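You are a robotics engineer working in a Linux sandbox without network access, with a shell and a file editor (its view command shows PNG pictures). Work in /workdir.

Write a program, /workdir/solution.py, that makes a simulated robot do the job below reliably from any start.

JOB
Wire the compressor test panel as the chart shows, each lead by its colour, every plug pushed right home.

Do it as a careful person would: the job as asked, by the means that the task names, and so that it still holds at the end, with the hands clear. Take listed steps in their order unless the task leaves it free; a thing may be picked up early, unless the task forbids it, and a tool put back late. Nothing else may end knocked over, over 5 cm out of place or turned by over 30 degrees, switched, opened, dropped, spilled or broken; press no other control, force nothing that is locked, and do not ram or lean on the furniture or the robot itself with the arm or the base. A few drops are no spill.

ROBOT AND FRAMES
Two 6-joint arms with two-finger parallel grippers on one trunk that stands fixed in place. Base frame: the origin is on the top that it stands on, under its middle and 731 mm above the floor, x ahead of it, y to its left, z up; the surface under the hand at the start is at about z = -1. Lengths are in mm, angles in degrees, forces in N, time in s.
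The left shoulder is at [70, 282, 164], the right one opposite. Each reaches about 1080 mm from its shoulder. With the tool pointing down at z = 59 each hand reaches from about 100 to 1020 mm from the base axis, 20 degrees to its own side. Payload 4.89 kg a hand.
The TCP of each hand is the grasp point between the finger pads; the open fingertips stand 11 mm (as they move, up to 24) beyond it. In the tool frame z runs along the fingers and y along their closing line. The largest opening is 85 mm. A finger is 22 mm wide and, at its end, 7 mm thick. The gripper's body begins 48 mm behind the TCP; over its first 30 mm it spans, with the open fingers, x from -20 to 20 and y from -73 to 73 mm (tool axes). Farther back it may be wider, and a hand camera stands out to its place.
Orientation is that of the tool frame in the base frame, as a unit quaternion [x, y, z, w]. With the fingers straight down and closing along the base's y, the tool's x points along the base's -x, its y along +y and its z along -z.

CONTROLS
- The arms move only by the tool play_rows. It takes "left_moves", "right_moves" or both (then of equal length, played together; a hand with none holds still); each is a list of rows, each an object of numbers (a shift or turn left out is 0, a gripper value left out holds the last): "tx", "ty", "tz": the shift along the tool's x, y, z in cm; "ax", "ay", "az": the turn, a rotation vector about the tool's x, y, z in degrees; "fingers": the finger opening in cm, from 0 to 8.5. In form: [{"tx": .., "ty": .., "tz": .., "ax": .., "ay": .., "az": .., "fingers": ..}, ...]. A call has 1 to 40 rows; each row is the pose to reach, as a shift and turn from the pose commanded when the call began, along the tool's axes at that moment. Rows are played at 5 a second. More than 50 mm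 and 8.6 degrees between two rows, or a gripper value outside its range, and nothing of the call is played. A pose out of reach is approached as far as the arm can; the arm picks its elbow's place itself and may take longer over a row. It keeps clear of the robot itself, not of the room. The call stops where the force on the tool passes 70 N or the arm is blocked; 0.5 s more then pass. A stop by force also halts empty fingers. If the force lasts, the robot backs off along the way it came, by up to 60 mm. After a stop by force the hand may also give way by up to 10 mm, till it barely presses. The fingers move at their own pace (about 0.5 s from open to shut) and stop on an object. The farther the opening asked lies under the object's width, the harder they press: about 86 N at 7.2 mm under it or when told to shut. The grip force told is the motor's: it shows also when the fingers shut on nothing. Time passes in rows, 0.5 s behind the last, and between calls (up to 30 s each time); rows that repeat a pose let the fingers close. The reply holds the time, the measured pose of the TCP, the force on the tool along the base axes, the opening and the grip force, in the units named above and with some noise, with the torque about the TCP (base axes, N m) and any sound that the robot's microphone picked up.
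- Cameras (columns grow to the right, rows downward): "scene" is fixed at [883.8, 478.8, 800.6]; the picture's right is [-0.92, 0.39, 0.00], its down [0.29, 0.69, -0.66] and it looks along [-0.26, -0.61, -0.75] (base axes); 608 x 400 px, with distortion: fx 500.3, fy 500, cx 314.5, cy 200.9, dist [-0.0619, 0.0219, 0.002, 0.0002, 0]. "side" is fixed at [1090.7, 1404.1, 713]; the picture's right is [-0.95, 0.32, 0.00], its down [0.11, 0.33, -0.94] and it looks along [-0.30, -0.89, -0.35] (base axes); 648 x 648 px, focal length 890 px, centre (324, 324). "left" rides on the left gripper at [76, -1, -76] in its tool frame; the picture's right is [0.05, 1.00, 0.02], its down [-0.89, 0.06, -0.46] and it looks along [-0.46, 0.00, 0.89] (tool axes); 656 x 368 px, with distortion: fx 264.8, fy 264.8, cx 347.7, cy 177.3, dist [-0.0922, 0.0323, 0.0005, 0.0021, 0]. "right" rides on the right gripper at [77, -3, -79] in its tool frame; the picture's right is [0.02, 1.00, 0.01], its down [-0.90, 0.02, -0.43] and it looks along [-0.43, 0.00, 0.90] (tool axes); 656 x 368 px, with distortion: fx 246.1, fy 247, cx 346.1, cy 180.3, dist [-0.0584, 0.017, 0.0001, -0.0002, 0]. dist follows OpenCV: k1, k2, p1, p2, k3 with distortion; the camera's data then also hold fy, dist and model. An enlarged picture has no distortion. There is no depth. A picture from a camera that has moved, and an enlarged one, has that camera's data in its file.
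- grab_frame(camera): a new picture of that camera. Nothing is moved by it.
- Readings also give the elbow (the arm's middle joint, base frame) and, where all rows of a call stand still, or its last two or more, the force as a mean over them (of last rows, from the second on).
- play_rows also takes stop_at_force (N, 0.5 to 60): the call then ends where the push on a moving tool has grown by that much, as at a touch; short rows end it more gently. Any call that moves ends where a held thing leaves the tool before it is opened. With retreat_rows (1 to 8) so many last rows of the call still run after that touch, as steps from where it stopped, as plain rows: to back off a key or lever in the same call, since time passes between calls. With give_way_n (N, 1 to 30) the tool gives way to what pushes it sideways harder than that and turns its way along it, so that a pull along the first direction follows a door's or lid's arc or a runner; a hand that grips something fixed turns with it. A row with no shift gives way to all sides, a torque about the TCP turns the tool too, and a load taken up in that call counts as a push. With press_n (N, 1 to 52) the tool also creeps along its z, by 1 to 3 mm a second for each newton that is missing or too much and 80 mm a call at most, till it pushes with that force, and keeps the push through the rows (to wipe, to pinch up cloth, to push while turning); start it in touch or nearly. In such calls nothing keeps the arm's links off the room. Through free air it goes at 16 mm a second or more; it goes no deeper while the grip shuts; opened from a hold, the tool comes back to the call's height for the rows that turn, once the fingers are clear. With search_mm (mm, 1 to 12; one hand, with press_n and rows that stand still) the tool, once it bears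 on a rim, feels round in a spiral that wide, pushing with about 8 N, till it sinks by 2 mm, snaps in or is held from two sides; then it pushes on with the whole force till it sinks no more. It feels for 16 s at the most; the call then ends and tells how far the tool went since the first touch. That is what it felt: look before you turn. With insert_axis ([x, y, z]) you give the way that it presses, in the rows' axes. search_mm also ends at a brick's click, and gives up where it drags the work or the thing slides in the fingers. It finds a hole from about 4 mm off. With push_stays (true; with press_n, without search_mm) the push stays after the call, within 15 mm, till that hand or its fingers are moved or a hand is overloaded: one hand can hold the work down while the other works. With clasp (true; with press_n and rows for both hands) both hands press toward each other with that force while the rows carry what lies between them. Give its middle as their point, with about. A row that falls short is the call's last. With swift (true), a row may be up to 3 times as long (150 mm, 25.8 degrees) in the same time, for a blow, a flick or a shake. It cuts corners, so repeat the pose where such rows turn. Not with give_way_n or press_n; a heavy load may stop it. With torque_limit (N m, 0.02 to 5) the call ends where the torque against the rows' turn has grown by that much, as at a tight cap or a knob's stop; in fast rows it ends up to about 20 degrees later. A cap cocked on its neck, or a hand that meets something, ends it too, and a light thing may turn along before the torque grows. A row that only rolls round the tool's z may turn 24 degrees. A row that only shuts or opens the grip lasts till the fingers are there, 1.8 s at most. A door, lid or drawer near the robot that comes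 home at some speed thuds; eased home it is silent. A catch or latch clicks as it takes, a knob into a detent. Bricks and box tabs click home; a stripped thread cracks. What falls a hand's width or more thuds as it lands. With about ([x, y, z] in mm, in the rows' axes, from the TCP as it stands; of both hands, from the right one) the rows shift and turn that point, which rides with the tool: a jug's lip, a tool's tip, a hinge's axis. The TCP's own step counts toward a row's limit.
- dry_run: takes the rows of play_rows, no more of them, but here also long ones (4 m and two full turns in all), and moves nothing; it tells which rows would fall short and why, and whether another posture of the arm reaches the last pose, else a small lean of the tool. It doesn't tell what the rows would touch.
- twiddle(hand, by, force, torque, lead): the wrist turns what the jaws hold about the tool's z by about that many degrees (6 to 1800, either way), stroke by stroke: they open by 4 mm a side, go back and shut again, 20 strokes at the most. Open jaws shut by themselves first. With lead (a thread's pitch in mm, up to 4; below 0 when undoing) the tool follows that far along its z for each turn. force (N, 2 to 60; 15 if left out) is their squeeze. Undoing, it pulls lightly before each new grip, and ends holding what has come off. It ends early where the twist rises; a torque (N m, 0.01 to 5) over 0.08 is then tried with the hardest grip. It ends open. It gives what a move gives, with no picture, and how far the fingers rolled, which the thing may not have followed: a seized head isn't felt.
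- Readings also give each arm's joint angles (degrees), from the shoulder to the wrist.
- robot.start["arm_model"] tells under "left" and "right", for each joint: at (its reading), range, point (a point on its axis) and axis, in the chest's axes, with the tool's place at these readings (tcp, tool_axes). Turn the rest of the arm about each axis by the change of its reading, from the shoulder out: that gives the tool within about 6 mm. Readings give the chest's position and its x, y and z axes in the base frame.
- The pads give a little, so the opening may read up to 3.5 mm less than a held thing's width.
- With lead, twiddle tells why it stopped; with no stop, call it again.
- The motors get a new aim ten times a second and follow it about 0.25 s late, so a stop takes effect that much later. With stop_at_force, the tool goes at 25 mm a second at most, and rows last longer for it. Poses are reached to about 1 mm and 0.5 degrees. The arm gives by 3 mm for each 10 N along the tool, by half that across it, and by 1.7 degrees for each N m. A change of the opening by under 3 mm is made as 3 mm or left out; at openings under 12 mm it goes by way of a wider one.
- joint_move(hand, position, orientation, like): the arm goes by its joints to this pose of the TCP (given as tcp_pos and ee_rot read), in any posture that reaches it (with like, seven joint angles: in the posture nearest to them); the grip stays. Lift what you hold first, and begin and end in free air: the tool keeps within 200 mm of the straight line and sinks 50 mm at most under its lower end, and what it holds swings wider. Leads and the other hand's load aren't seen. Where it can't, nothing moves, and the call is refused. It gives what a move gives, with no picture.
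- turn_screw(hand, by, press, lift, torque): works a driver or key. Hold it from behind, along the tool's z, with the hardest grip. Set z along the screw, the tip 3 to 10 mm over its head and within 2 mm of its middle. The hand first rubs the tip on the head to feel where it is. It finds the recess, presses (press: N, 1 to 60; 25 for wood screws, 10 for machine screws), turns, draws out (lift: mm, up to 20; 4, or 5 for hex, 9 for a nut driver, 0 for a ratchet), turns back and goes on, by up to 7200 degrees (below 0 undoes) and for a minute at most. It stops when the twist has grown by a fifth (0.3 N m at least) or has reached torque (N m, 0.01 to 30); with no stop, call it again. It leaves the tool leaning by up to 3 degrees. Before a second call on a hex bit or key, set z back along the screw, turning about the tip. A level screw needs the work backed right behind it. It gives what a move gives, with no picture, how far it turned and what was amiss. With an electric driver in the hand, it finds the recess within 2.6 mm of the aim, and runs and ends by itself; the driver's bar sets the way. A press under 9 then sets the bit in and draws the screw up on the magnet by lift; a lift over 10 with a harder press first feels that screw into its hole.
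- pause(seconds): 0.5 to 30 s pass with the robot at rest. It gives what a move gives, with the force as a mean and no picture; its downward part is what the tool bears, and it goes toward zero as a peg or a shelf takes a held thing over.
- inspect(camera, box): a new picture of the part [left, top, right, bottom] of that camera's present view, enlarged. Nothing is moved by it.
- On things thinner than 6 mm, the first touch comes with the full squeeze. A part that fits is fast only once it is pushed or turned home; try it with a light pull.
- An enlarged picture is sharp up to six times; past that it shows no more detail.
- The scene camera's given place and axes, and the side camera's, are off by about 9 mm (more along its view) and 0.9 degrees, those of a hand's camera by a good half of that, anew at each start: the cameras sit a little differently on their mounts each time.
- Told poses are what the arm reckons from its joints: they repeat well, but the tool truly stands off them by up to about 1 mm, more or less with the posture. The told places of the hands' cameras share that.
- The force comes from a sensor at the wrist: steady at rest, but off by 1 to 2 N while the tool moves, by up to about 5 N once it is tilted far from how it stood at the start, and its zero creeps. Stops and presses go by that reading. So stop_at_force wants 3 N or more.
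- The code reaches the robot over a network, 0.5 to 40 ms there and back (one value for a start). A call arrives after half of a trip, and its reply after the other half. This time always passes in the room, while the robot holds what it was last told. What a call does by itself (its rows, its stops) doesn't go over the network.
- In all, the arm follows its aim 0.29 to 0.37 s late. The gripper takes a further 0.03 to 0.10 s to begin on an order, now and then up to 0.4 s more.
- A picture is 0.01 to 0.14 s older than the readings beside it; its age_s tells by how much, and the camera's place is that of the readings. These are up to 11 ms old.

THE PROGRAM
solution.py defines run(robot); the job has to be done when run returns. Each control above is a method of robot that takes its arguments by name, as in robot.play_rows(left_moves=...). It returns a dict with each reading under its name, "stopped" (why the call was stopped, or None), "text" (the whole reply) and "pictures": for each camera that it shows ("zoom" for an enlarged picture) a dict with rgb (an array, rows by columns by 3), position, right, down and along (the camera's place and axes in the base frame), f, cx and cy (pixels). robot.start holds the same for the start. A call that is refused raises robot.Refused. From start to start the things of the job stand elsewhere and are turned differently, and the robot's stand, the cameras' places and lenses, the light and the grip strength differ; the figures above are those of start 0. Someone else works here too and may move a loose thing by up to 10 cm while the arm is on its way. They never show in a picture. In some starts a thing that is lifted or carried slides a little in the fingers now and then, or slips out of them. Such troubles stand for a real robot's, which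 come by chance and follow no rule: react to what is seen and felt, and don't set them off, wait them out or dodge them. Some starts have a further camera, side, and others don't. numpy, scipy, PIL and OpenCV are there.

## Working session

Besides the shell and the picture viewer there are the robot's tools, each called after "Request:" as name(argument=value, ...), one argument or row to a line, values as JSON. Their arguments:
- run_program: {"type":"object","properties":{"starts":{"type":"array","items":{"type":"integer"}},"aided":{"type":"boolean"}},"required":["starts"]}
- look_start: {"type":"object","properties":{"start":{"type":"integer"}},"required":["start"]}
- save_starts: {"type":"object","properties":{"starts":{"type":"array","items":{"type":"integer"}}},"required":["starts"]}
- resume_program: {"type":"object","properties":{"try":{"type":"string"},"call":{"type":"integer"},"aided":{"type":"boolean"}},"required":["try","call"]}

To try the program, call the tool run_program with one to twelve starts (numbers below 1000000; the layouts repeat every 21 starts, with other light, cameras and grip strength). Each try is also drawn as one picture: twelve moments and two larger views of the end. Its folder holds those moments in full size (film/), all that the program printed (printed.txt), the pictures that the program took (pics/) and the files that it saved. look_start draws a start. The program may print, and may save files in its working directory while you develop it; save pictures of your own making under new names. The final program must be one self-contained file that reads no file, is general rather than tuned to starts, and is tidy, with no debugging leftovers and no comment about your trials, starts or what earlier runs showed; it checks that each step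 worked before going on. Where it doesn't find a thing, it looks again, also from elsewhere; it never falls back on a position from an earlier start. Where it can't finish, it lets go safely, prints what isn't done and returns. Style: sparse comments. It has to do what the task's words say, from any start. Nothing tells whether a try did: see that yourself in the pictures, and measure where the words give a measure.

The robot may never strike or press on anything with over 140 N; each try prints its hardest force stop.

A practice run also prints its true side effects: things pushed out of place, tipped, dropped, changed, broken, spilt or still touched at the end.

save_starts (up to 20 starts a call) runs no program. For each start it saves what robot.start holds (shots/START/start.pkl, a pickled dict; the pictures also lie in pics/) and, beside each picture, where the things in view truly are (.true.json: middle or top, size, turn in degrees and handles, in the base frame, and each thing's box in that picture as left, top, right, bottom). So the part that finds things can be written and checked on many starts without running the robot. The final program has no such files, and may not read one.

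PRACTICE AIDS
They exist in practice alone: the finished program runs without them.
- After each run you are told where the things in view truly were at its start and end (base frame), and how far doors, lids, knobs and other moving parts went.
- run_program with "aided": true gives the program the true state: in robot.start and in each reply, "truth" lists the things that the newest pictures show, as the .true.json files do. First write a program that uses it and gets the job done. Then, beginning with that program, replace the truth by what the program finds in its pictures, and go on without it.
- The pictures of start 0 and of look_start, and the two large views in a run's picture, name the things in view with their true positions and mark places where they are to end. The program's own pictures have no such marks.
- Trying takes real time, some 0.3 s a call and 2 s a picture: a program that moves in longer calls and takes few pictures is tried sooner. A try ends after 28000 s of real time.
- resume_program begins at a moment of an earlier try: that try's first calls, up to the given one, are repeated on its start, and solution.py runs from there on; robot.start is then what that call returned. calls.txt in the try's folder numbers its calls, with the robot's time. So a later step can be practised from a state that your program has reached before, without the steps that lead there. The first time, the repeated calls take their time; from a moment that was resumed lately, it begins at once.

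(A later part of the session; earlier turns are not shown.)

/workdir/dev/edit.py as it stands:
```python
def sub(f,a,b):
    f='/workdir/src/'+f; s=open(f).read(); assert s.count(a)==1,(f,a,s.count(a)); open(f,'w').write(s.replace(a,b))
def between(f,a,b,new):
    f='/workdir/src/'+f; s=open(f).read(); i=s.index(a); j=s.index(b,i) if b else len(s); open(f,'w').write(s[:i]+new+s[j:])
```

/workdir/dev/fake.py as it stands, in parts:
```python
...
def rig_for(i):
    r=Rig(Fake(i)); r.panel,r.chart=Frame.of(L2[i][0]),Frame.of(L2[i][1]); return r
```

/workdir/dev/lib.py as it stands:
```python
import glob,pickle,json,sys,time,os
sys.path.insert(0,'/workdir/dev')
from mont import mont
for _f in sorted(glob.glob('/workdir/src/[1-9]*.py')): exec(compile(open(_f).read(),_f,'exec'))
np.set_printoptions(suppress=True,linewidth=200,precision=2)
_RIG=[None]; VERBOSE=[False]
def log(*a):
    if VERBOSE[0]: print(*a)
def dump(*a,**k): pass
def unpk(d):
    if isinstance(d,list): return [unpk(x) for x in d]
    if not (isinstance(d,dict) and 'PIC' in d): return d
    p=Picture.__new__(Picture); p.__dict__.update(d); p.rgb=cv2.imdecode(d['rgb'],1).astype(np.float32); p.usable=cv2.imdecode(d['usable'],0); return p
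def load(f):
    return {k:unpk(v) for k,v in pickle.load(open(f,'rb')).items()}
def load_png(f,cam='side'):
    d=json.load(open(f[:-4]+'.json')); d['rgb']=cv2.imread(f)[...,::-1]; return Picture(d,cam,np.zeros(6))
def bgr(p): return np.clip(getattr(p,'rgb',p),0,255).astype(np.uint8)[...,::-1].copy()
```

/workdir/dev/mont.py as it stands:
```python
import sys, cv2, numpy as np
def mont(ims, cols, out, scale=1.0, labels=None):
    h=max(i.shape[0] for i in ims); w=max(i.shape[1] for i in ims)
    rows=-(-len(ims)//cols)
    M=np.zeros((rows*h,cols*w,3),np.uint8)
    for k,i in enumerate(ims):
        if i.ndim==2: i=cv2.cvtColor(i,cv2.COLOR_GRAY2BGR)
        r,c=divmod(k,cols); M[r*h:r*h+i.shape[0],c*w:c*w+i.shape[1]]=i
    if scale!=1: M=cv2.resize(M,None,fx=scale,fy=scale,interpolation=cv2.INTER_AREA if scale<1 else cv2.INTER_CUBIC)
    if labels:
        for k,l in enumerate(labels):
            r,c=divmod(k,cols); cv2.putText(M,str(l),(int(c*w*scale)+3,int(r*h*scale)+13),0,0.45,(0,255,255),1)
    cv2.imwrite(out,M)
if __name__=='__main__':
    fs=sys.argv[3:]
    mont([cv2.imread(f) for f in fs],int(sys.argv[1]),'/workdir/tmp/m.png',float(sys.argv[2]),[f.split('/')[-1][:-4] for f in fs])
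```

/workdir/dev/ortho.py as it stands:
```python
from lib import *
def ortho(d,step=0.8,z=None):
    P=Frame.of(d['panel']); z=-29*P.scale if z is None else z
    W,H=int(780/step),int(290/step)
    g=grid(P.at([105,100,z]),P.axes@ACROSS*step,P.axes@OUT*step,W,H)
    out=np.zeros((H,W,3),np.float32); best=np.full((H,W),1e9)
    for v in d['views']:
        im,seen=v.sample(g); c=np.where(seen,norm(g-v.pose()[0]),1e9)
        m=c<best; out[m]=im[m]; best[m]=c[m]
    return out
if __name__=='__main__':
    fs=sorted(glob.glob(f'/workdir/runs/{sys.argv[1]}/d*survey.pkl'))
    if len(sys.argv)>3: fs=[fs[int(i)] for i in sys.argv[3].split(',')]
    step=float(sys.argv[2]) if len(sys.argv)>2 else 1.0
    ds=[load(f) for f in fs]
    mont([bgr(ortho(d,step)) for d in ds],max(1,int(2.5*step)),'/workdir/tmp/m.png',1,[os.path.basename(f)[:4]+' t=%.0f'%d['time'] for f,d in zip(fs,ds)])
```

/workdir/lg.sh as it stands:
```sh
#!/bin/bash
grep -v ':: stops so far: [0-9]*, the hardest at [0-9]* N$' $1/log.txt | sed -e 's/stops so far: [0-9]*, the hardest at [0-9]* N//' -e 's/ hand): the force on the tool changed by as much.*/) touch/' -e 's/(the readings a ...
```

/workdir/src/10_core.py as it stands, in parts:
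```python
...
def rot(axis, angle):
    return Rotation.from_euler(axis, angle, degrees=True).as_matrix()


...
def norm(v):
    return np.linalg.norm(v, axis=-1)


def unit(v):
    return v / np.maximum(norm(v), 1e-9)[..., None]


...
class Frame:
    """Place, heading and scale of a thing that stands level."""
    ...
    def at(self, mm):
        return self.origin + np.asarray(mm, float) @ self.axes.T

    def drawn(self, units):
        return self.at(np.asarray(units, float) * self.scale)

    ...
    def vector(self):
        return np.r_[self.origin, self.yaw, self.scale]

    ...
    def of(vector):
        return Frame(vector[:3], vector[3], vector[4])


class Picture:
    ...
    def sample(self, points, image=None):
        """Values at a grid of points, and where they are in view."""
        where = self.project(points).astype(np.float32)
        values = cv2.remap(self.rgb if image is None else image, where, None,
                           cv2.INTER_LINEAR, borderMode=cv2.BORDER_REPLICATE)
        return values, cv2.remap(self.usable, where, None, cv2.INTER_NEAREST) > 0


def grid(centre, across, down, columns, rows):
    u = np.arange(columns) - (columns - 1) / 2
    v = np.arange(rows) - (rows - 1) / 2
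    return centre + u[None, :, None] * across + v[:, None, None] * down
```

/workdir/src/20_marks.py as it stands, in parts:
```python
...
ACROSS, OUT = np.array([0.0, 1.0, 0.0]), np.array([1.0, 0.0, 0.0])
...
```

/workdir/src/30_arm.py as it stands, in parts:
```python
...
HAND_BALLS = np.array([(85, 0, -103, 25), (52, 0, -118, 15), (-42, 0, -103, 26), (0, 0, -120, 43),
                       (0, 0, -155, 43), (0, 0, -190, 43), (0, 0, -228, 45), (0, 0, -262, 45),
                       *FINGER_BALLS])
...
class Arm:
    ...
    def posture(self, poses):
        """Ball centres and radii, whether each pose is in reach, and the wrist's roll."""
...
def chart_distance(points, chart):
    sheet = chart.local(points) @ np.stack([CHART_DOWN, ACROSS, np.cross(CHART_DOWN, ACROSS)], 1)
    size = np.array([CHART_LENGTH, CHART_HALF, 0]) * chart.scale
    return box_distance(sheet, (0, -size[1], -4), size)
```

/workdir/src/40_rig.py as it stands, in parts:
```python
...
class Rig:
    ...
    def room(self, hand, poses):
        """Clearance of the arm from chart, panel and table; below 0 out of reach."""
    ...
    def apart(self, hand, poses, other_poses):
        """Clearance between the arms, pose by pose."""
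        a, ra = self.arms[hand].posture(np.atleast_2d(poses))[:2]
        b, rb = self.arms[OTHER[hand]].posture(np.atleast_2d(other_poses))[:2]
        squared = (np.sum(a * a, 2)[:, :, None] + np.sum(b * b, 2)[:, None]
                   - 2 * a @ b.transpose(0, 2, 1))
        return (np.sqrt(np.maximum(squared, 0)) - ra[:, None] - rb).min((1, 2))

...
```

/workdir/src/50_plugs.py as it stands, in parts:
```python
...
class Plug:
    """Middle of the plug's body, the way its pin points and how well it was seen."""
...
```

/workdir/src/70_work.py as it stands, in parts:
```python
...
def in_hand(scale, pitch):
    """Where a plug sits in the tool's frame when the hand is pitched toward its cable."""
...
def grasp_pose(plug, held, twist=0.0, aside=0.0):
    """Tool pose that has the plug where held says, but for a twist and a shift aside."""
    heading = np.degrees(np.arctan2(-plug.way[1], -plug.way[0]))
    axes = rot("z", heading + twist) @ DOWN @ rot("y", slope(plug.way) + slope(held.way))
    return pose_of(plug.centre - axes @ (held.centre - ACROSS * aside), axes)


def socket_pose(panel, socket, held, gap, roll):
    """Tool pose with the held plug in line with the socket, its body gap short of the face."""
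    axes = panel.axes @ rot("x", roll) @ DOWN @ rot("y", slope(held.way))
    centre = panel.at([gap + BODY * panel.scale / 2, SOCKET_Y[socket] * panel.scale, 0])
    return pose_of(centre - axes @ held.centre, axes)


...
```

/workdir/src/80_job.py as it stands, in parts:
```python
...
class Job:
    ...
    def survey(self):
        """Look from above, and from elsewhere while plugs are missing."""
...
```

View /workdir/tmp/m.png

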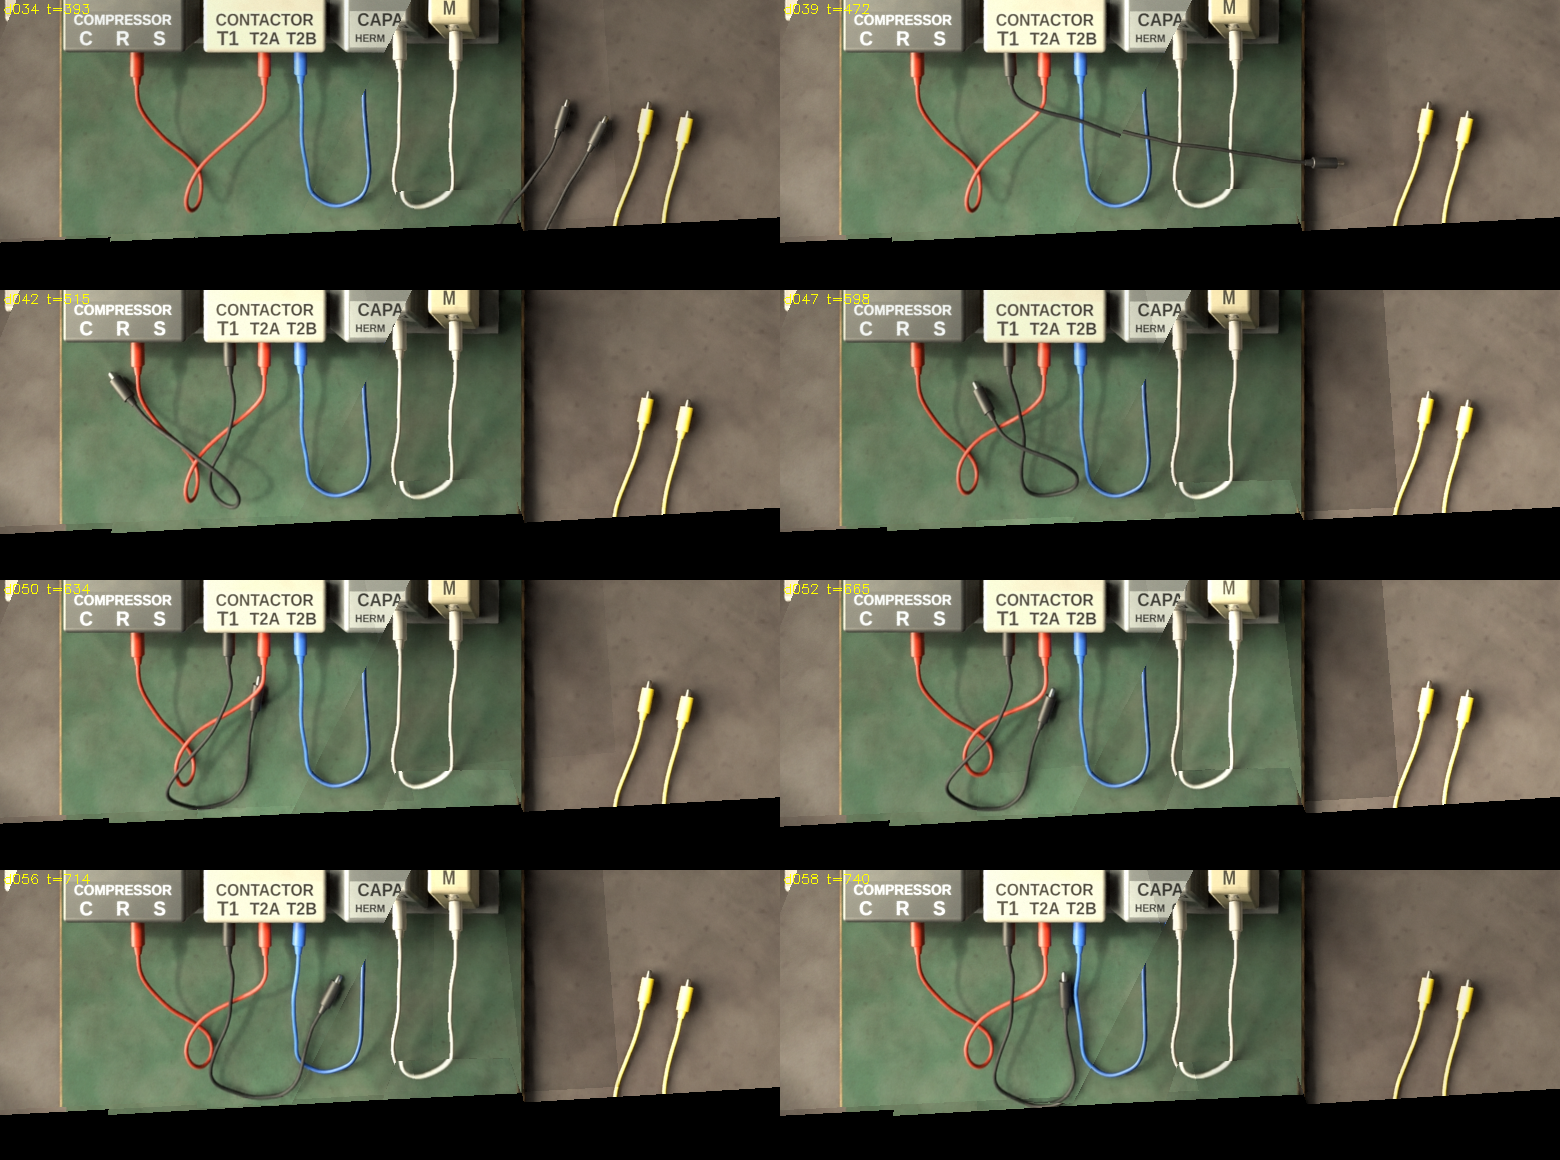

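```bash
cd /workdir/dev && cat fake.py && python - <<'E'
from fake import *
L=pickle.load(open('/workdir/tmp/layouts.pkl','rb'))
for k in range(20):
    r=rig_for(k); print(k, r.panel.vector().round(1)[[0,1,3]], r.chart.vector().round(0)[[0,1,3]], end=' | ' if k%2==0 else '\n')
E
cd ..; ./lg.sh runs/014_start15 200 | grep 'FETCH\|::\|preload\|can \|FAILED' | grep -v 'snap\|touch' | awk '$1>100' | uniq -f1 | awk '/FETCH white/{w++; if(w>3) next} /white plug is out/{next}1' | head -60
```

```text
from lib import *
L=pickle.load(open('/workdir/tmp/layouts.pkl','rb'))
class Fake:
    class Refused(Exception): pass
    def __init__(s,i):
        s.start=pickle.load(open(f'/workdir/shots/{i}/start.pkl','rb')); s.st=dict(s.start); s.t=0
    def play_rows(s,**k):
        st=dict(s.st)
        for h in HANDS:
            if h+'_moves' in k:
                r=k[h+'_moves'][-1]; R=Rotation.from_quat(st[h+'_ee_rot']).as_matrix(); n=len(k[h+'_moves'])
                st[h+'_tcp_pos']=st[h+'_tcp_pos']+R@[r['tx'],r['ty'],r['tz']]*10
                st[h+'_ee_rot']=Rotation.from_matrix(R@turn([r['ax'],r['ay'],r['az']])).as_quat()
        s.t+=n*.2+.7; s.st=st; return st
L2=pickle.load(open('/workdir/tmp/layouts2.pkl','rb'))
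def rig_for(i):
    r=Rig(Fake(i)); r.panel,r.chart=Frame.of(L2[i][0]),Frame.of(L2[i][1]); return r
0 [479.8 -10.    3. ] [220. -41.   3.] | 1 [454.1 -50.5   9. ] [ 201. -126.    9.]
2 [472.1   8.2   5. ] [212. -90.   0.] | 3 [473.5 -22.4  12. ] [ 180. -104.   24.]
4 [463.8 -49.6   5. ] [191. -52.  -9.] | 5 [330.9 -84.8  33. ] [ 133. -219.   33.]
6 [338.1 -37.2  33. ] [ 145. -227.   39.] | 7 [444.2 -60.6  13. ] [174. -25.  12.]
8 [337.5 -34.3  40.1] [ 149. -257.   34.] | 9 [460.9 -65.1   4. ] [ 184. -143.   -6.]
10 [455.6 -48.8  16. ] [ 210. -116.    6.] | 11 [ 428.3 -109.4    1. ] [ 169. -141.    6.]
12 [ 444.5 -177.    -6.2] [162. -82. -12.] | 13 [ 421.5 -149.6   -6.5] [ 139. -120.   -8.]
14 [475.2  36.7  -3.9] [167.  53.  -1.] | 15 [ 439.1 -180.4   -8.4] [159. -91. -13.]
16 [459.3 -70.1   9. ] [ 212. -100.    3.] | 17 [440.8 -87.7   6. ] [187. -11.   6.]
18 [273.5  -3.   41.8] [ 118. -258.   42.] | 19 [ 465.9 -105.3   -2. ] [ 198. -153.    0.]
103.8 FETCH black [ 80.09 51.4 -38.74] False 297.28
131.9 FETCH white [ 15.37 36.73 -35.8 ] FAN None
140.3 FETCH white [ 15.33 36.43 -36.22] FAN None
148.5 FETCH white [ 15.55 37.49 -34.69] FAN None
181.9 preload [-2.6 -1.8 13.5] [ 0.7 -0.1 -0.4] 12.8 [ 78 10 -10 30]
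183.3 can 4.83 [ 1.77 0. 18.64] 110.92 38.54
238.3 FETCH red [ 32.49 -147.23 -35.88] T2A None
261.8 preload [-2.6 0.1 11.2] [ 0.5 -0.5 -0.4] 12.8 [-94 -10 -20 30]
263.2 can 2.49 [ 1.13 -0. 18.89] 121.97 34.33
272.5 FETCH red [ 73.97 -211.26 -35.69] R None
272.5 FAILED a red plug is out of reach
281.9 FETCH red [ 74.16 -211.46 -35.9 ] R None
281.9 FAILED a red plug is out of reach
291.1 FETCH red [ 74.25 -211.7 -36.18] R None
291.1 FAILED a red plug is out of reach
300.3 FETCH red [ 74.12 -211.47 -35.97] R None
300.3 FAILED a red plug is out of reach
309.4 FETCH red [ 74.14 -211.09 -35.67] R None
309.4 FAILED a red plug is out of reach
318.6 FETCH blue [ 74.72 -70.08 -36.13] COM None
340.5 preload [-2.2 -2. 13.4] [-0.4 -0.4 -1.1] 12.4 [ 6 0 -10 30]
341.9 can 4.03 [ 1.23 -0. 20.42] 138.13 30.51
350.8 FETCH blue [102.55 -87.32 -36.54] T2B None
373.3 preload [ 0.2 1.5 10.2] [ 0.4 -0.6 -0.5] 12.8 [-50 0 -20 60]
374.7 can 0.0 [ 0.12 0. 20.1 ] 100.83 29.16
388.1 FETCH blue [ 84.18 21.57 -35.4 ] T2B None
409.1 preload [-1.8 0. 10.4] [ 0.2 -0.5 -0.3] 12.8 [-50 0 -20 60]
410.5 can 2.79 [ 1.94 -0. 19.53] 118.91 36.02
420.2 FETCH red [152.28 -95.59 -36.16] R None
494.4 FETCH red [153.57 -58.26 -36.51] R None
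518.6 preload [-1.3 -0.1 8.5] [ 0.4 -0.3 -0.3] 12.8 [-22 -20 -20 0]
520.0 can 3.95 [ 0.41 -0. 23.55] 47.85 35.57
532.0 FETCH black [ 84.3 299.31 -48.53] T1 None
556.5 preload [-1.9 -2.4 14.2] [ 0.4 0.3 -1.1] 12.8 [ 6 -20 -20 -30]
557.9 can 3.58 [-0.01 -0. 23.99] 81.25 24.45
568.0 FETCH black [105.19 158.35 -36.59] C None
592.0 preload [-1.7 0.2 8.9] [ 0.1 -0.1 -1.5] 12.8 [-50 -30 -20 30]
593.4 can 3.65 [ 0.01 0. 24.3 ] 56.1 23.1
606.2 FETCH black [ 78.64 -102.39 -32.87] C None
627.0 preload [-1.8 0.3 8.9] [ 0.6 0.3 -1.1] 12.8 [-50 -30 -20 30]
628.4 can 4.28 [ 1.1 -0. 22.47] 50.38 27.71
638.5 FETCH yellow [ 82.97 386.17 -47.24] HERM None
660.8 preload [-1.6 -1.1 11.4] [ 0.1 -0.4 -0.7] 12.8 [-22 0 -10 30]
662.2 can 1.39 [ 0.96 -0. 18.88] 113.55 40.19
681.1 FETCH yellow [ 92.83 314.86 -48.8 ] S None
715.3 preload [-2.1 -2.1 11.2] [ 0. 0. -0.6] 12.4 [-22 -20 -20 -30]
716.7 can 3.85 [ 0.39 -0. 23.14] 53.78 42.97
```

```bash
cd /workdir/dev && python - <<'E'
from fake import *
import re
r=rig_for(12)
d=load(sorted(glob.glob('/workdir/runs/014_start12/d04[56]*.pkl'))[0]); r.panel,r.chart=Frame.of(d['panel']),Frame.of(d['chart'])
print(d['chart'], d['time'])
pose=np.array([[484.36,-347.44,35.89,40.13,4.47,-5.3]])
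b,rad,ok,roll=r.arms['left'].posture(pose)
g=chart_distance(b,r.chart)[0]-rad; print('chart',g.argmin(),g.min(), b[0,g.argmin()], g[:16].round(0))
print('apart',r.apart('left',pose,d['aim']['right']), d['aim']['right'])
d=load(glob.glob('/workdir/runs/014_start12/d041*.pkl')[0]); print(d['time'],d['aim'])
held=in_hand(r.panel.scale,8)
for f in sorted(glob.glob('/workdir/runs/014_start12/d04[01]*.pkl')): print(f)
E
cd ..;  ./lg.sh runs/014_start12 200 | awk '$1>471 && $1<512' | grep 'grasp\|push'; ./lg.sh runs/014_start15 220 | awk '($1>103 && $1<142) || ($1>419 && $1<500)' | grep -v 'panel\|close\|shut\|landed' | cut -c1-200
```

```text
[162.06 -82.42 258.62 -11.69   1.  ] 570.4
chart 22 16.119328980322138 [201.31  45.84 341.82] [284. 264. 244. 223. 203. 184. 164. 138. 110.  84.  61.  43.  28.  20.  20.  27.]
apart [50.48] [ 260.   -150.    189.27  144.46   -9.56   -5.39]
499.9 {'left': array([ 469.98, -346.5 ,   97.05,   -6.55,   -4.1 ,    8.31]), 'right': array([ 409.1 , -216.6 ,   96.1 ,   -5.8 ,  -21.68,  -18.38])}
/workdir/runs/014_start12/d040_hover.pkl
/workdir/runs/014_start12/d041_held.pkl
471.8 grasp 167.31 wire left 8 [595.79 61.91 22.8 -99.27 -2.3 0.38] 19.43
485.4 grasp 250.77 wire left 8 [595.37 63.21 24.24 -99.73 -6.05 1.04] 18.03
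502.8 push 2.5 [ 4.63 -0.15 -0.09] [ 8.06 -0.13 -1.7 ] [-5.48 8.76 49.1 ]
504.1 push -2.98 [2.26 0.3 0.01] [ 9.26 -2.82 -2.3 ] [-3.77 8.74 48.1 ]
505.1 push -9.98 [1.87 0.25 0.01] [ 9.7 -4.98 -5.2 ] [-8.21 10.78 54. ]
506.1 push -16.98 [1.57 0.22 0.31] [ 0.4 -2.77 1.4 ] [ 2.45 8.92 42.8 ]
507.1 push -23.98 [1.36 0.3 0.91] [ 5.45 -1.12 6.2 ] [-12.41 8.71 52.1 ]
508.2 push -30.98 [1.26 0.29 1.21] [10.22 -8.85 -8.5 ] [-12.87 13.79 61.1 ]
103.8 seat HERM white 0.4 0.82
103.8 loose yel0.92(85,387,-47,-12) yel0.90(83,424,-47,7) blu0.84(74,-69,-35,36) red0.81(81,-213,-36,-31) blu0.80(106,-87,-35,-7) red0.76(31,-146,-35,-19) whi0.69(34,72,-35,9) whi0.67(34,-8,-36,-20) b
103.8 FETCH black [ 80.09 51.4 -38.74] False 297.28
103.8 grasp 97.6 lay left 0 [ 523.38 -152.92 24.1 78.49 39.65 -8.07] 20.66
114.7 grasp 122.96 lay left 0 [ 525.2 -140.97 31.51 55.62 0.23 -0.16] 20.66
126.2 :: stopped in row 5 (left) touch
126.2 laid [ 86.73 297.28 -28.24] 0.57 12.8
131.9 loose yel0.91(85,387,-47,-13) yel0.90(83,425,-47,8) blu0.84(106,-87,-35,-6) blu0.83(74,-69,-35,31) red0.83(81,-213,-35,-32) whi0.80(145,305,-47,-144) red0.76(31,-146,-35,-18) bla0.72(85,300,-48,
131.9 FETCH white [ 15.37 36.73 -35.8 ] FAN None
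131.9 grasp inf None None None None None
131.9 FAILED a white plug is out of reach
140.3 loose yel0.93(83,425,-47,8) yel0.91(84,387,-47,-13) blu0.84(74,-69,-35,31) blu0.84(106,-87,-35,-7) red0.84(81,-213,-35,-32) whi0.76(145,305,-47,-144) red0.74(31,-146,-35,-18) bla0.73(85,300,-48,
140.3 FETCH white [ 15.33 36.43 -36.22] FAN None
140.3 grasp inf None None None None None
140.3 FAILED a white plug is out of reach
420.2 seat T2A red 0.6 -1.29
420.2 seat T2B blue 0.57 -1.21
420.2 loose yel0.92(84,386,-47,-13) yel0.90(82,423,-47,7) red0.86(152,-95,-36,54) bla0.75(84,299,-47,-22) whi0.74(11,35,-36,84) bla0.72(121,352,-47,-28)
420.2 FETCH red [152.28 -95.59 -36.16] R None
420.2 grasp 254.3 wire left 24 [ 581.29 -286.9 32.61 66.54 -24.01 10.42] 28.65
431.1 grasp 580.44 tug left 16 [ 616.32 -228.94 32.22 68.19 -14.85 5.95] 19.34
446.6 seat T2A red 0.59 -1.23
446.6 seat T2B blue 0.58 -1.32
446.6 loose yel0.92(84,386,-47,-13) yel0.91(82,423,-47,7) red0.84(153,-58,-36,65) bla0.74(121,352,-48,-28) bla0.74(84,299,-48,-22) whi0.73(14,46,-19,84)
446.6 FETCH white [ 14.86 46.71 -19.56] FAN None
446.6 grasp inf None None None None None
446.6 FAILED a white plug is out of reach
456.5 seat T2A red 0.58 -1.0
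456.5 seat T2B blue 0.57 -1.06
456.5 loose yel0.94(84,386,-47,-13) yel0.91(82,424,-47,8) red0.85(153,-58,-36,65) whi0.75(14,46,-20,84) bla0.69(84,299,-48,-22) bla0.69(121,352,-48,-29)
456.5 FETCH white [ 14.66 46.46 -20.15] FAN None
456.5 grasp inf None None None None None
456.5 FAILED a white plug is out of reach
466.6 seat T2A red 0.6 -1.06
466.6 seat T2B blue 0.57 -1.01
466.6 loose yel0.95(83,386,-46,-10) yel0.91(82,424,-47,8) red0.86(153,-58,-36,65) whi0.77(13,42,-27,84) bla0.70(84,299,-48,-22) bla0.67(121,352,-48,-28)
466.6 FETCH white [ 13.39 42.05 -27. ] FAN None
466.6 grasp inf None None None None None
466.6 FAILED a white plug is out of reach
476.3 seat T2A red 0.59 -1.24
476.3 loose yel0.94(84,386,-47,-12) yel0.94(82,424,-47,7) red0.84(153,-58,-36,66) bla0.76(84,299,-48,-22) whi0.73(13,42,-27,84) bla0.67(121,352,-48,-28)
476.3 FETCH white [ 13.37 42.05 -27.11] FAN None
476.3 grasp inf None None None None None
476.3 FAILED a white plug is out of reach
485.2 seat T2A red 0.56 -1.18
485.2 seat T2B blue 0.56 -1.43
485.2 loose yel0.94(84,386,-47,-12) yel0.93(82,423,-47,8) red0.85(153,-58,-36,65) whi0.75(13,43,-25,84) bla0.70(84,299,-48,-22) bla0.68(121,352,-48,-28)
485.2 FETCH white [ 13.79 43.05 -25.42] FAN None
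485.2 grasp inf None None None None None
485.2 FAILED a white plug is out of reach
494.4 seat T2A red 0.57 -1.21
494.4 seat T2B blue 0.58 -1.17
494.4 loose yel0.93(83,386,-46,-10) yel0.92(82,423,-47,8) red0.85(153,-58,-36,65) whi0.75(12,36,-34,84) bla0.70(84,299,-48,-22) bla0.67(121,352,-48,-28)
494.4 FETCH red [153.57 -58.26 -36.51] R None
494.4 grasp 210.64 wire left 16 [ 589.3 -254.09 32.02 47.18 -13.83 12.82] 24.52
```

```bash
cd /workdir/dev && python - <<'E'
from ortho import *
fs=sorted(glob.glob('/workdir/runs/014_start15/d*survey.pkl'))
ts=[pickle.load(open(f,'rb'))['time'] for f in fs]
pick=[int(np.argmin(np.abs(np.array(ts)-t))) for t in (25,103,131,195,272,420,494,568,681,730)]
mont([bgr(ortho(load(fs[i]),1.1)) for i in pick],2,'/workdir/tmp/m.png',1,['t=%.0f'%ts[i] for i in pick])
E
```

```text
(no output)
```

View /workdir/tmp/m.png

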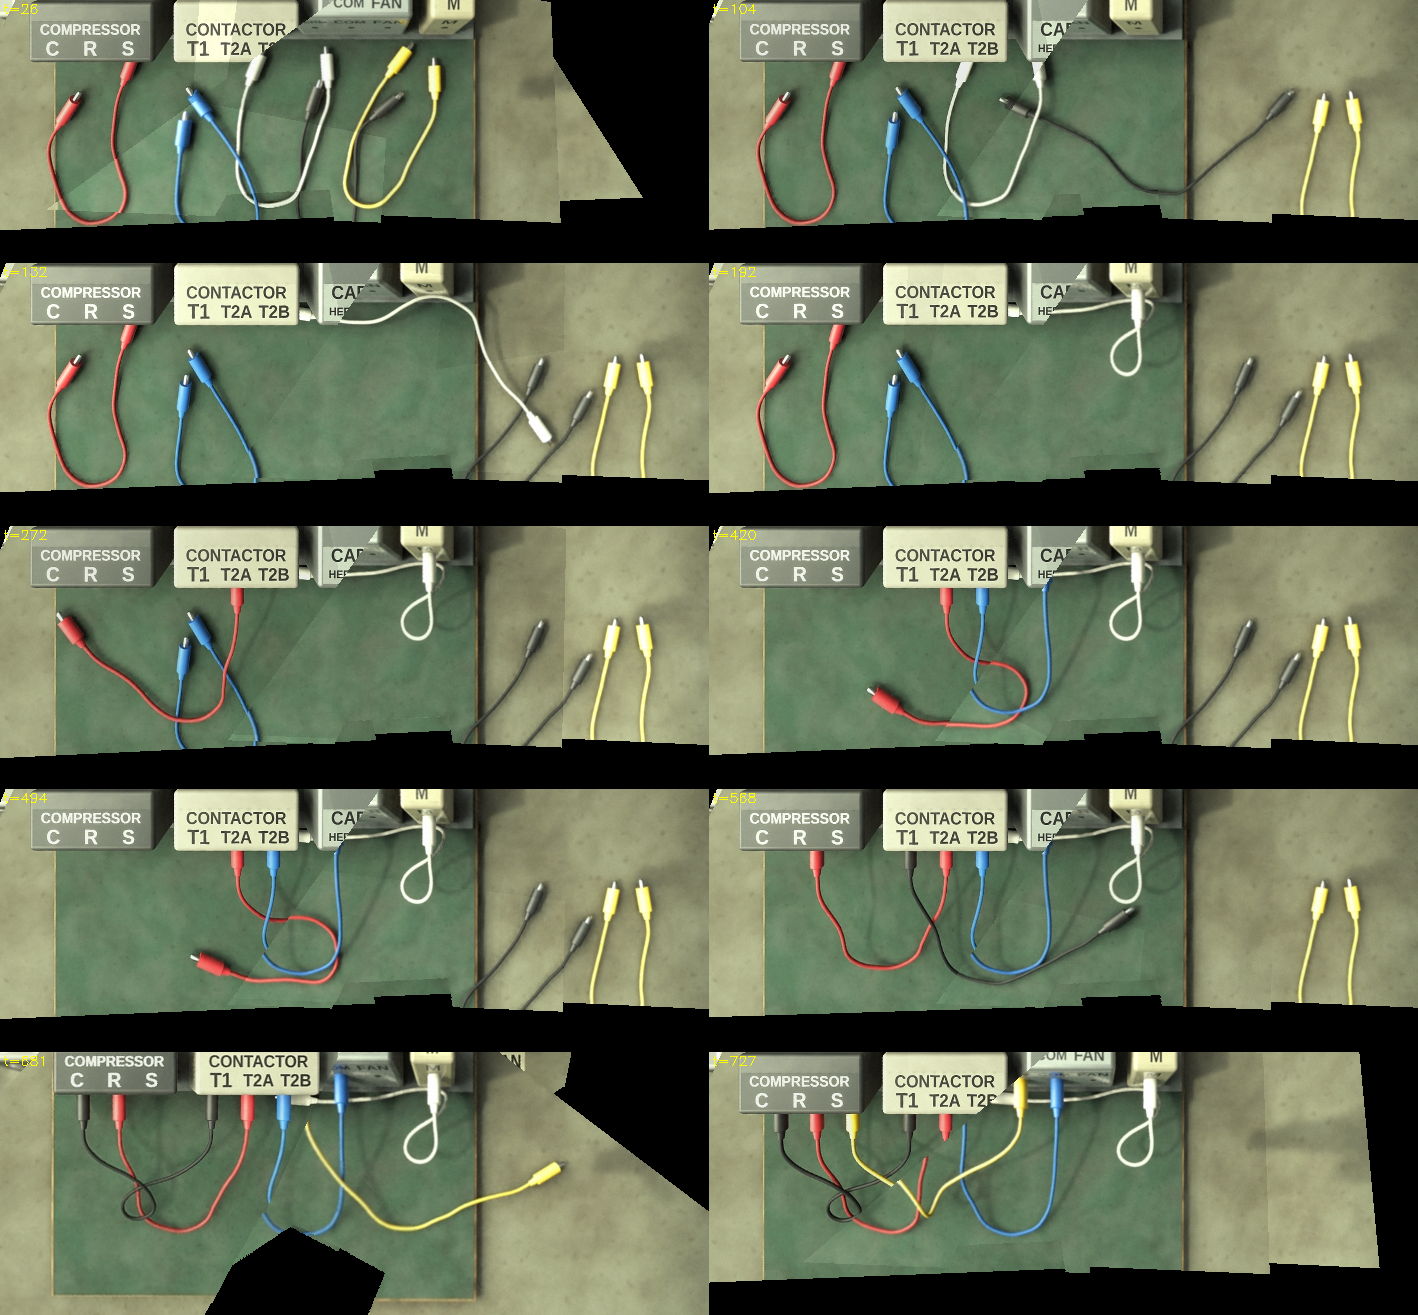

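```bash
cd /workdir/dev && python - <<'E'
from fake import *
r=rig_for(12)
d=load(glob.glob('/workdir/runs/014_start12/d041*.pkl')[0]); r.panel,r.chart=Frame.of(d['panel']),Frame.of(d['chart'])
A=r.arms['left']; print({k:np.round(v,1) for k,v in vars(A).items()})
pose=np.array([[484.36,-347.44,37.9,40.13,4.47,-5.3]])
b,rad,ok,roll=A.posture(pose); b=b[0]
print('shoulder',b[0],'upper end',b[15],'elbow',b[20],b[23],'first',b[33])
u=unit(b[15]-b[0]); lat=unit(b[20]-b[15]); n=np.cross(u,lat)
for y in (210,180,150,120,90,60):
    p=r.chart.drawn([0,y,0]); print(y,p,'rel upper end (along, to forearm, normal)',(p-b[15])@np.array([u,lat,n]).T)
held=Plug(None,np.array([3.57,0,20.72]),rot('y',-8.3)@OUT)
for gap in (4.6,2.3,1.3):
    P=socket_pose(r.panel,0,held,gap,-5)
    a,ra=A.posture(P[None])[:2]; c,rc=r.arms['right'].posture(d['aim']['right'][None])[:2]
    D=norm(a[0][:,None]-c[0])-ra[:,None]-rc; i,j=np.unravel_index(D.argmin(),D.shape); print(gap,D.min(),i,j,a[0,i],c[0,j])
print(a[0,[24,33,34,37,38,40]],c[0,[24,33,34,37,38,40]])
print('fore-fore',D[24:35,24:35].min())
E
```

```text
{'side': np.int64(1), 'base': array([ 60.1, 420. , 164. ]), 'shoulder_in': np.float64(138.0), 'forearm_in': np.float64(7.0), 'wrist_in': np.float64(134.0), 'upper': np.float64(425.0), 'fore': np.float64(392.0), 'link': np.float64(100.1), 'tool': np.float64(242.0)}
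shoulder [-51.83 339.26 164.  ] upper end [173.87  26.35 342.35] elbow [280.09 102.96 342.35] [161.71  17.57 342.35] first [ 506.43 -210.83  279.09]
210 [204.48 122.65 258.62] rel upper end (along, to forearm, normal) [-89.77  81.16 -50.74]
180 [198.42  93.36 258.62] rel upper end (along, to forearm, normal) [-71.43  59.11 -59.22]
150 [192.36  64.06 258.62] rel upper end (along, to forearm, normal) [-53.08  37.05 -67.7 ]
120 [186.3   34.76 258.62] rel upper end (along, to forearm, normal) [-34.73  15.   -76.18]
90 [180.24   5.47 258.62] rel upper end (along, to forearm, normal) [-16.38  -7.05 -84.66]
60 [174.18 -23.83 258.62] rel upper end (along, to forearm, normal) [  1.97 -29.11 -93.15]
4.6 27.11799980346501 38 34 [ 415.71 -240.42  307.35] [ 310.97 -300.31  296.82]
2.3 25.485199021522334 38 34 [ 413.6  -240.03  307.31] [ 310.97 -300.31  296.82]
1.3 24.780681971333664 38 34 [ 412.68 -239.86  307.3 ] [ 310.97 -300.31  296.82]
[[ 282.06  128.96  380.2 ]
 [ 521.44 -172.69  306.69]
 [ 533.19 -163.37  306.69]
 [ 422.   -251.6   306.69]
 [ 412.68 -239.86  307.3 ]
 [ 484.17 -329.95  302.62]] [[  71.28 -406.37  588.69]
 [ 304.12 -286.96  296.82]
 [ 310.97 -300.31  296.82]
 [ 246.19 -174.    296.82]
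 [ 232.95 -180.79  294.99]
 [ 334.57 -128.68  309.04]]
fore-fore 149.9503864584782
```

```bash
cd /workdir/dev && python - <<'E'
from lib import *
fs=sorted(glob.glob('/workdir/runs/014_start12/film/*'))
print([os.path.basename(f) for f in fs])
a=cv2.imread(fs[8]); b=cv2.imread('/workdir/start0/pics/000_side.png')
a=cv2.resize(a,None,fx=648/a.shape[0],fy=648/a.shape[0])
cv2.imwrite('/workdir/tmp/m.png',np.hstack([a,b]))
E
```

```text
['00_0s.png', '01_31s.png', '02_70s.png', '03_95s.png', '04_147s.png', '05_189s.png', '06_265s.png', '07_335s.png', '08_468s.png', '09_607s.png', '10_794s.png', '11_855s.png']
```

View /workdir/tmp/m.png

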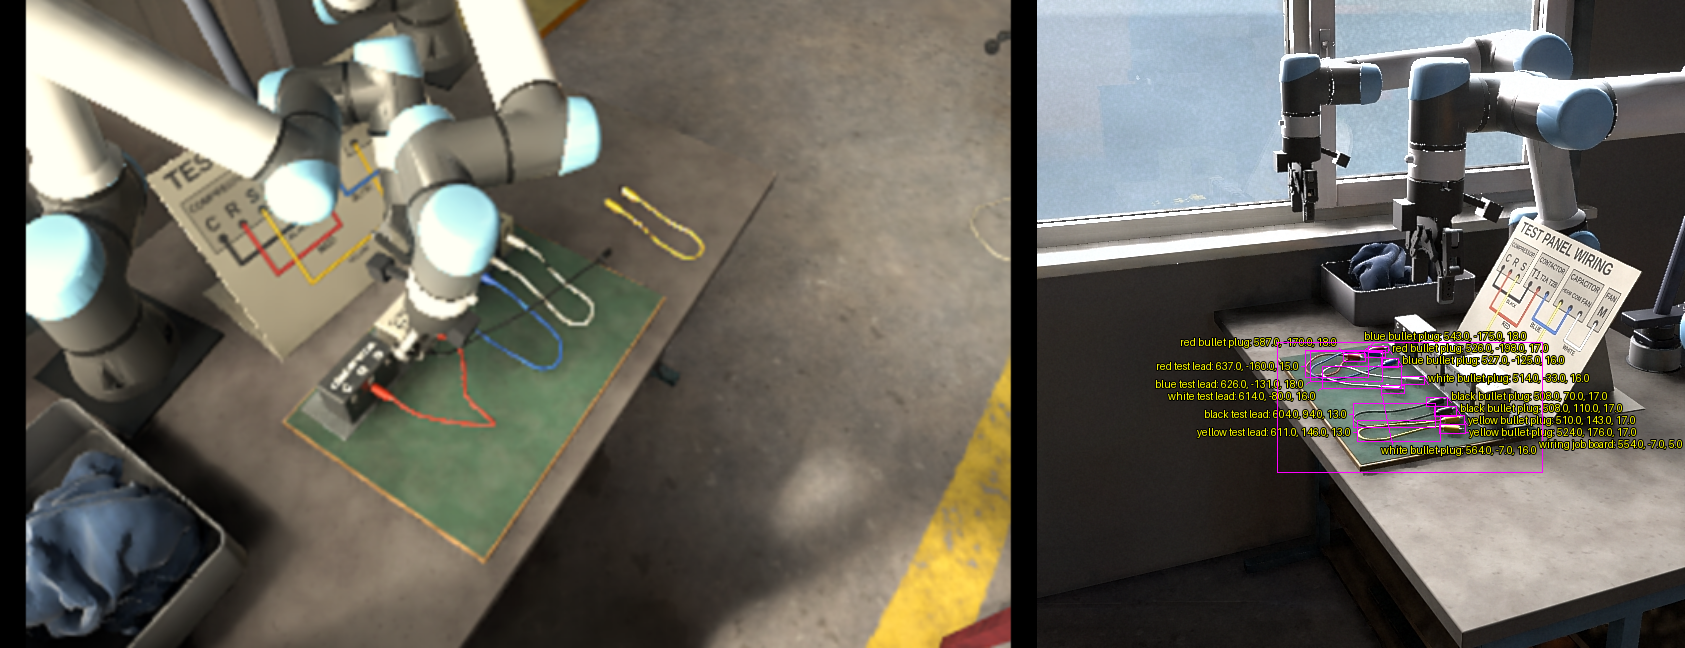

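```bash
cd /workdir/dev && cat > e1.py <<'E'
from edit import *
f='30_arm.py'
between(f,"        links = [(shoulder,","        sideways = axes",'''        top, rim = shoulder + upper, 24 * inward
        links = [(shoulder, shoulder + 0.3 * upper, 6, 61, 61), (shoulder + 0.38 * upper, top, 8, 57, 57),
                 (shoulder - 1.7 * rim, top - 1.7 * rim, 10, 62, 62), (self.base + 0 * rim, shoulder + 0.6 * rim, 3, 62, 62),
                 (top - 3 * rim, top + 0.6 * rim, 3, 68, 68), (elbow - rim, first - 1.2 * rim, 10, 66, 48),
                 (elbow + rim, first + rim, 10, 62, 46), (first + 2.5 * rim, second, 3, 46, 46),
                 (second - 28 * unit(hinge), wrist, 4, 48, 46), (wrist - 28 * pointing, wrist, 1, 48, 48)]
        balls = [a[:, None] + np.linspace(0, 1, n)[:, None] * (b - a)[:, None] for a, b, n, *_ in links]
        balls.append(poses[:, None, :3] + np.einsum("nij,kj->nki", axes, HAND_BALLS[:, :3]))
        radii = np.concatenate([np.linspace(a, b, n) for *_, n, a, b in links] + [HAND_BALLS[:, 3]])
''')
E
python e1.py && cat > reach.py <<'E'
from fake import *
ims=[];lab=[]
for k in [int(a) for a in sys.argv[1].split(',')]:
    r=rig_for(k); P=r.panel; step=2.4; W,H=520,220
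    g=grid(P.at([80,0,-45]),P.axes@ACROSS*step,P.axes@OUT*step,W,H)
    im,seen=r.first['scene'].sample(g); im=bgr(im*seen[...,None])
    pts=np.array(list(itertools.product(range(-40,241,40),range(-520,601,40))))
    held=in_hand(P.scale,8)
    for h,c,o in (('left',(255,255,0),-3),('right',(0,0,255),3)):
        poses=np.array([grasp_pose(Plug(None,P.at([x,y,-40]),-P.axes@OUT),held) for x,y in pts])
        ok=r.room(h,poses)>3
        for (x,y),a in zip(pts,ok):
            if a: cv2.circle(im,(int(W/2+y/step)+o,int(H/2+(x-80)/step)),2,c,-1)
    ims.append(im); lab.append(str(k))
mont(ims,3,'/workdir/tmp/m.png',1,lab)
E
python reach.py 0,2,3,5,6,7,8,10,11,12,13,14,15,17,18
```

```text
(no output)
```

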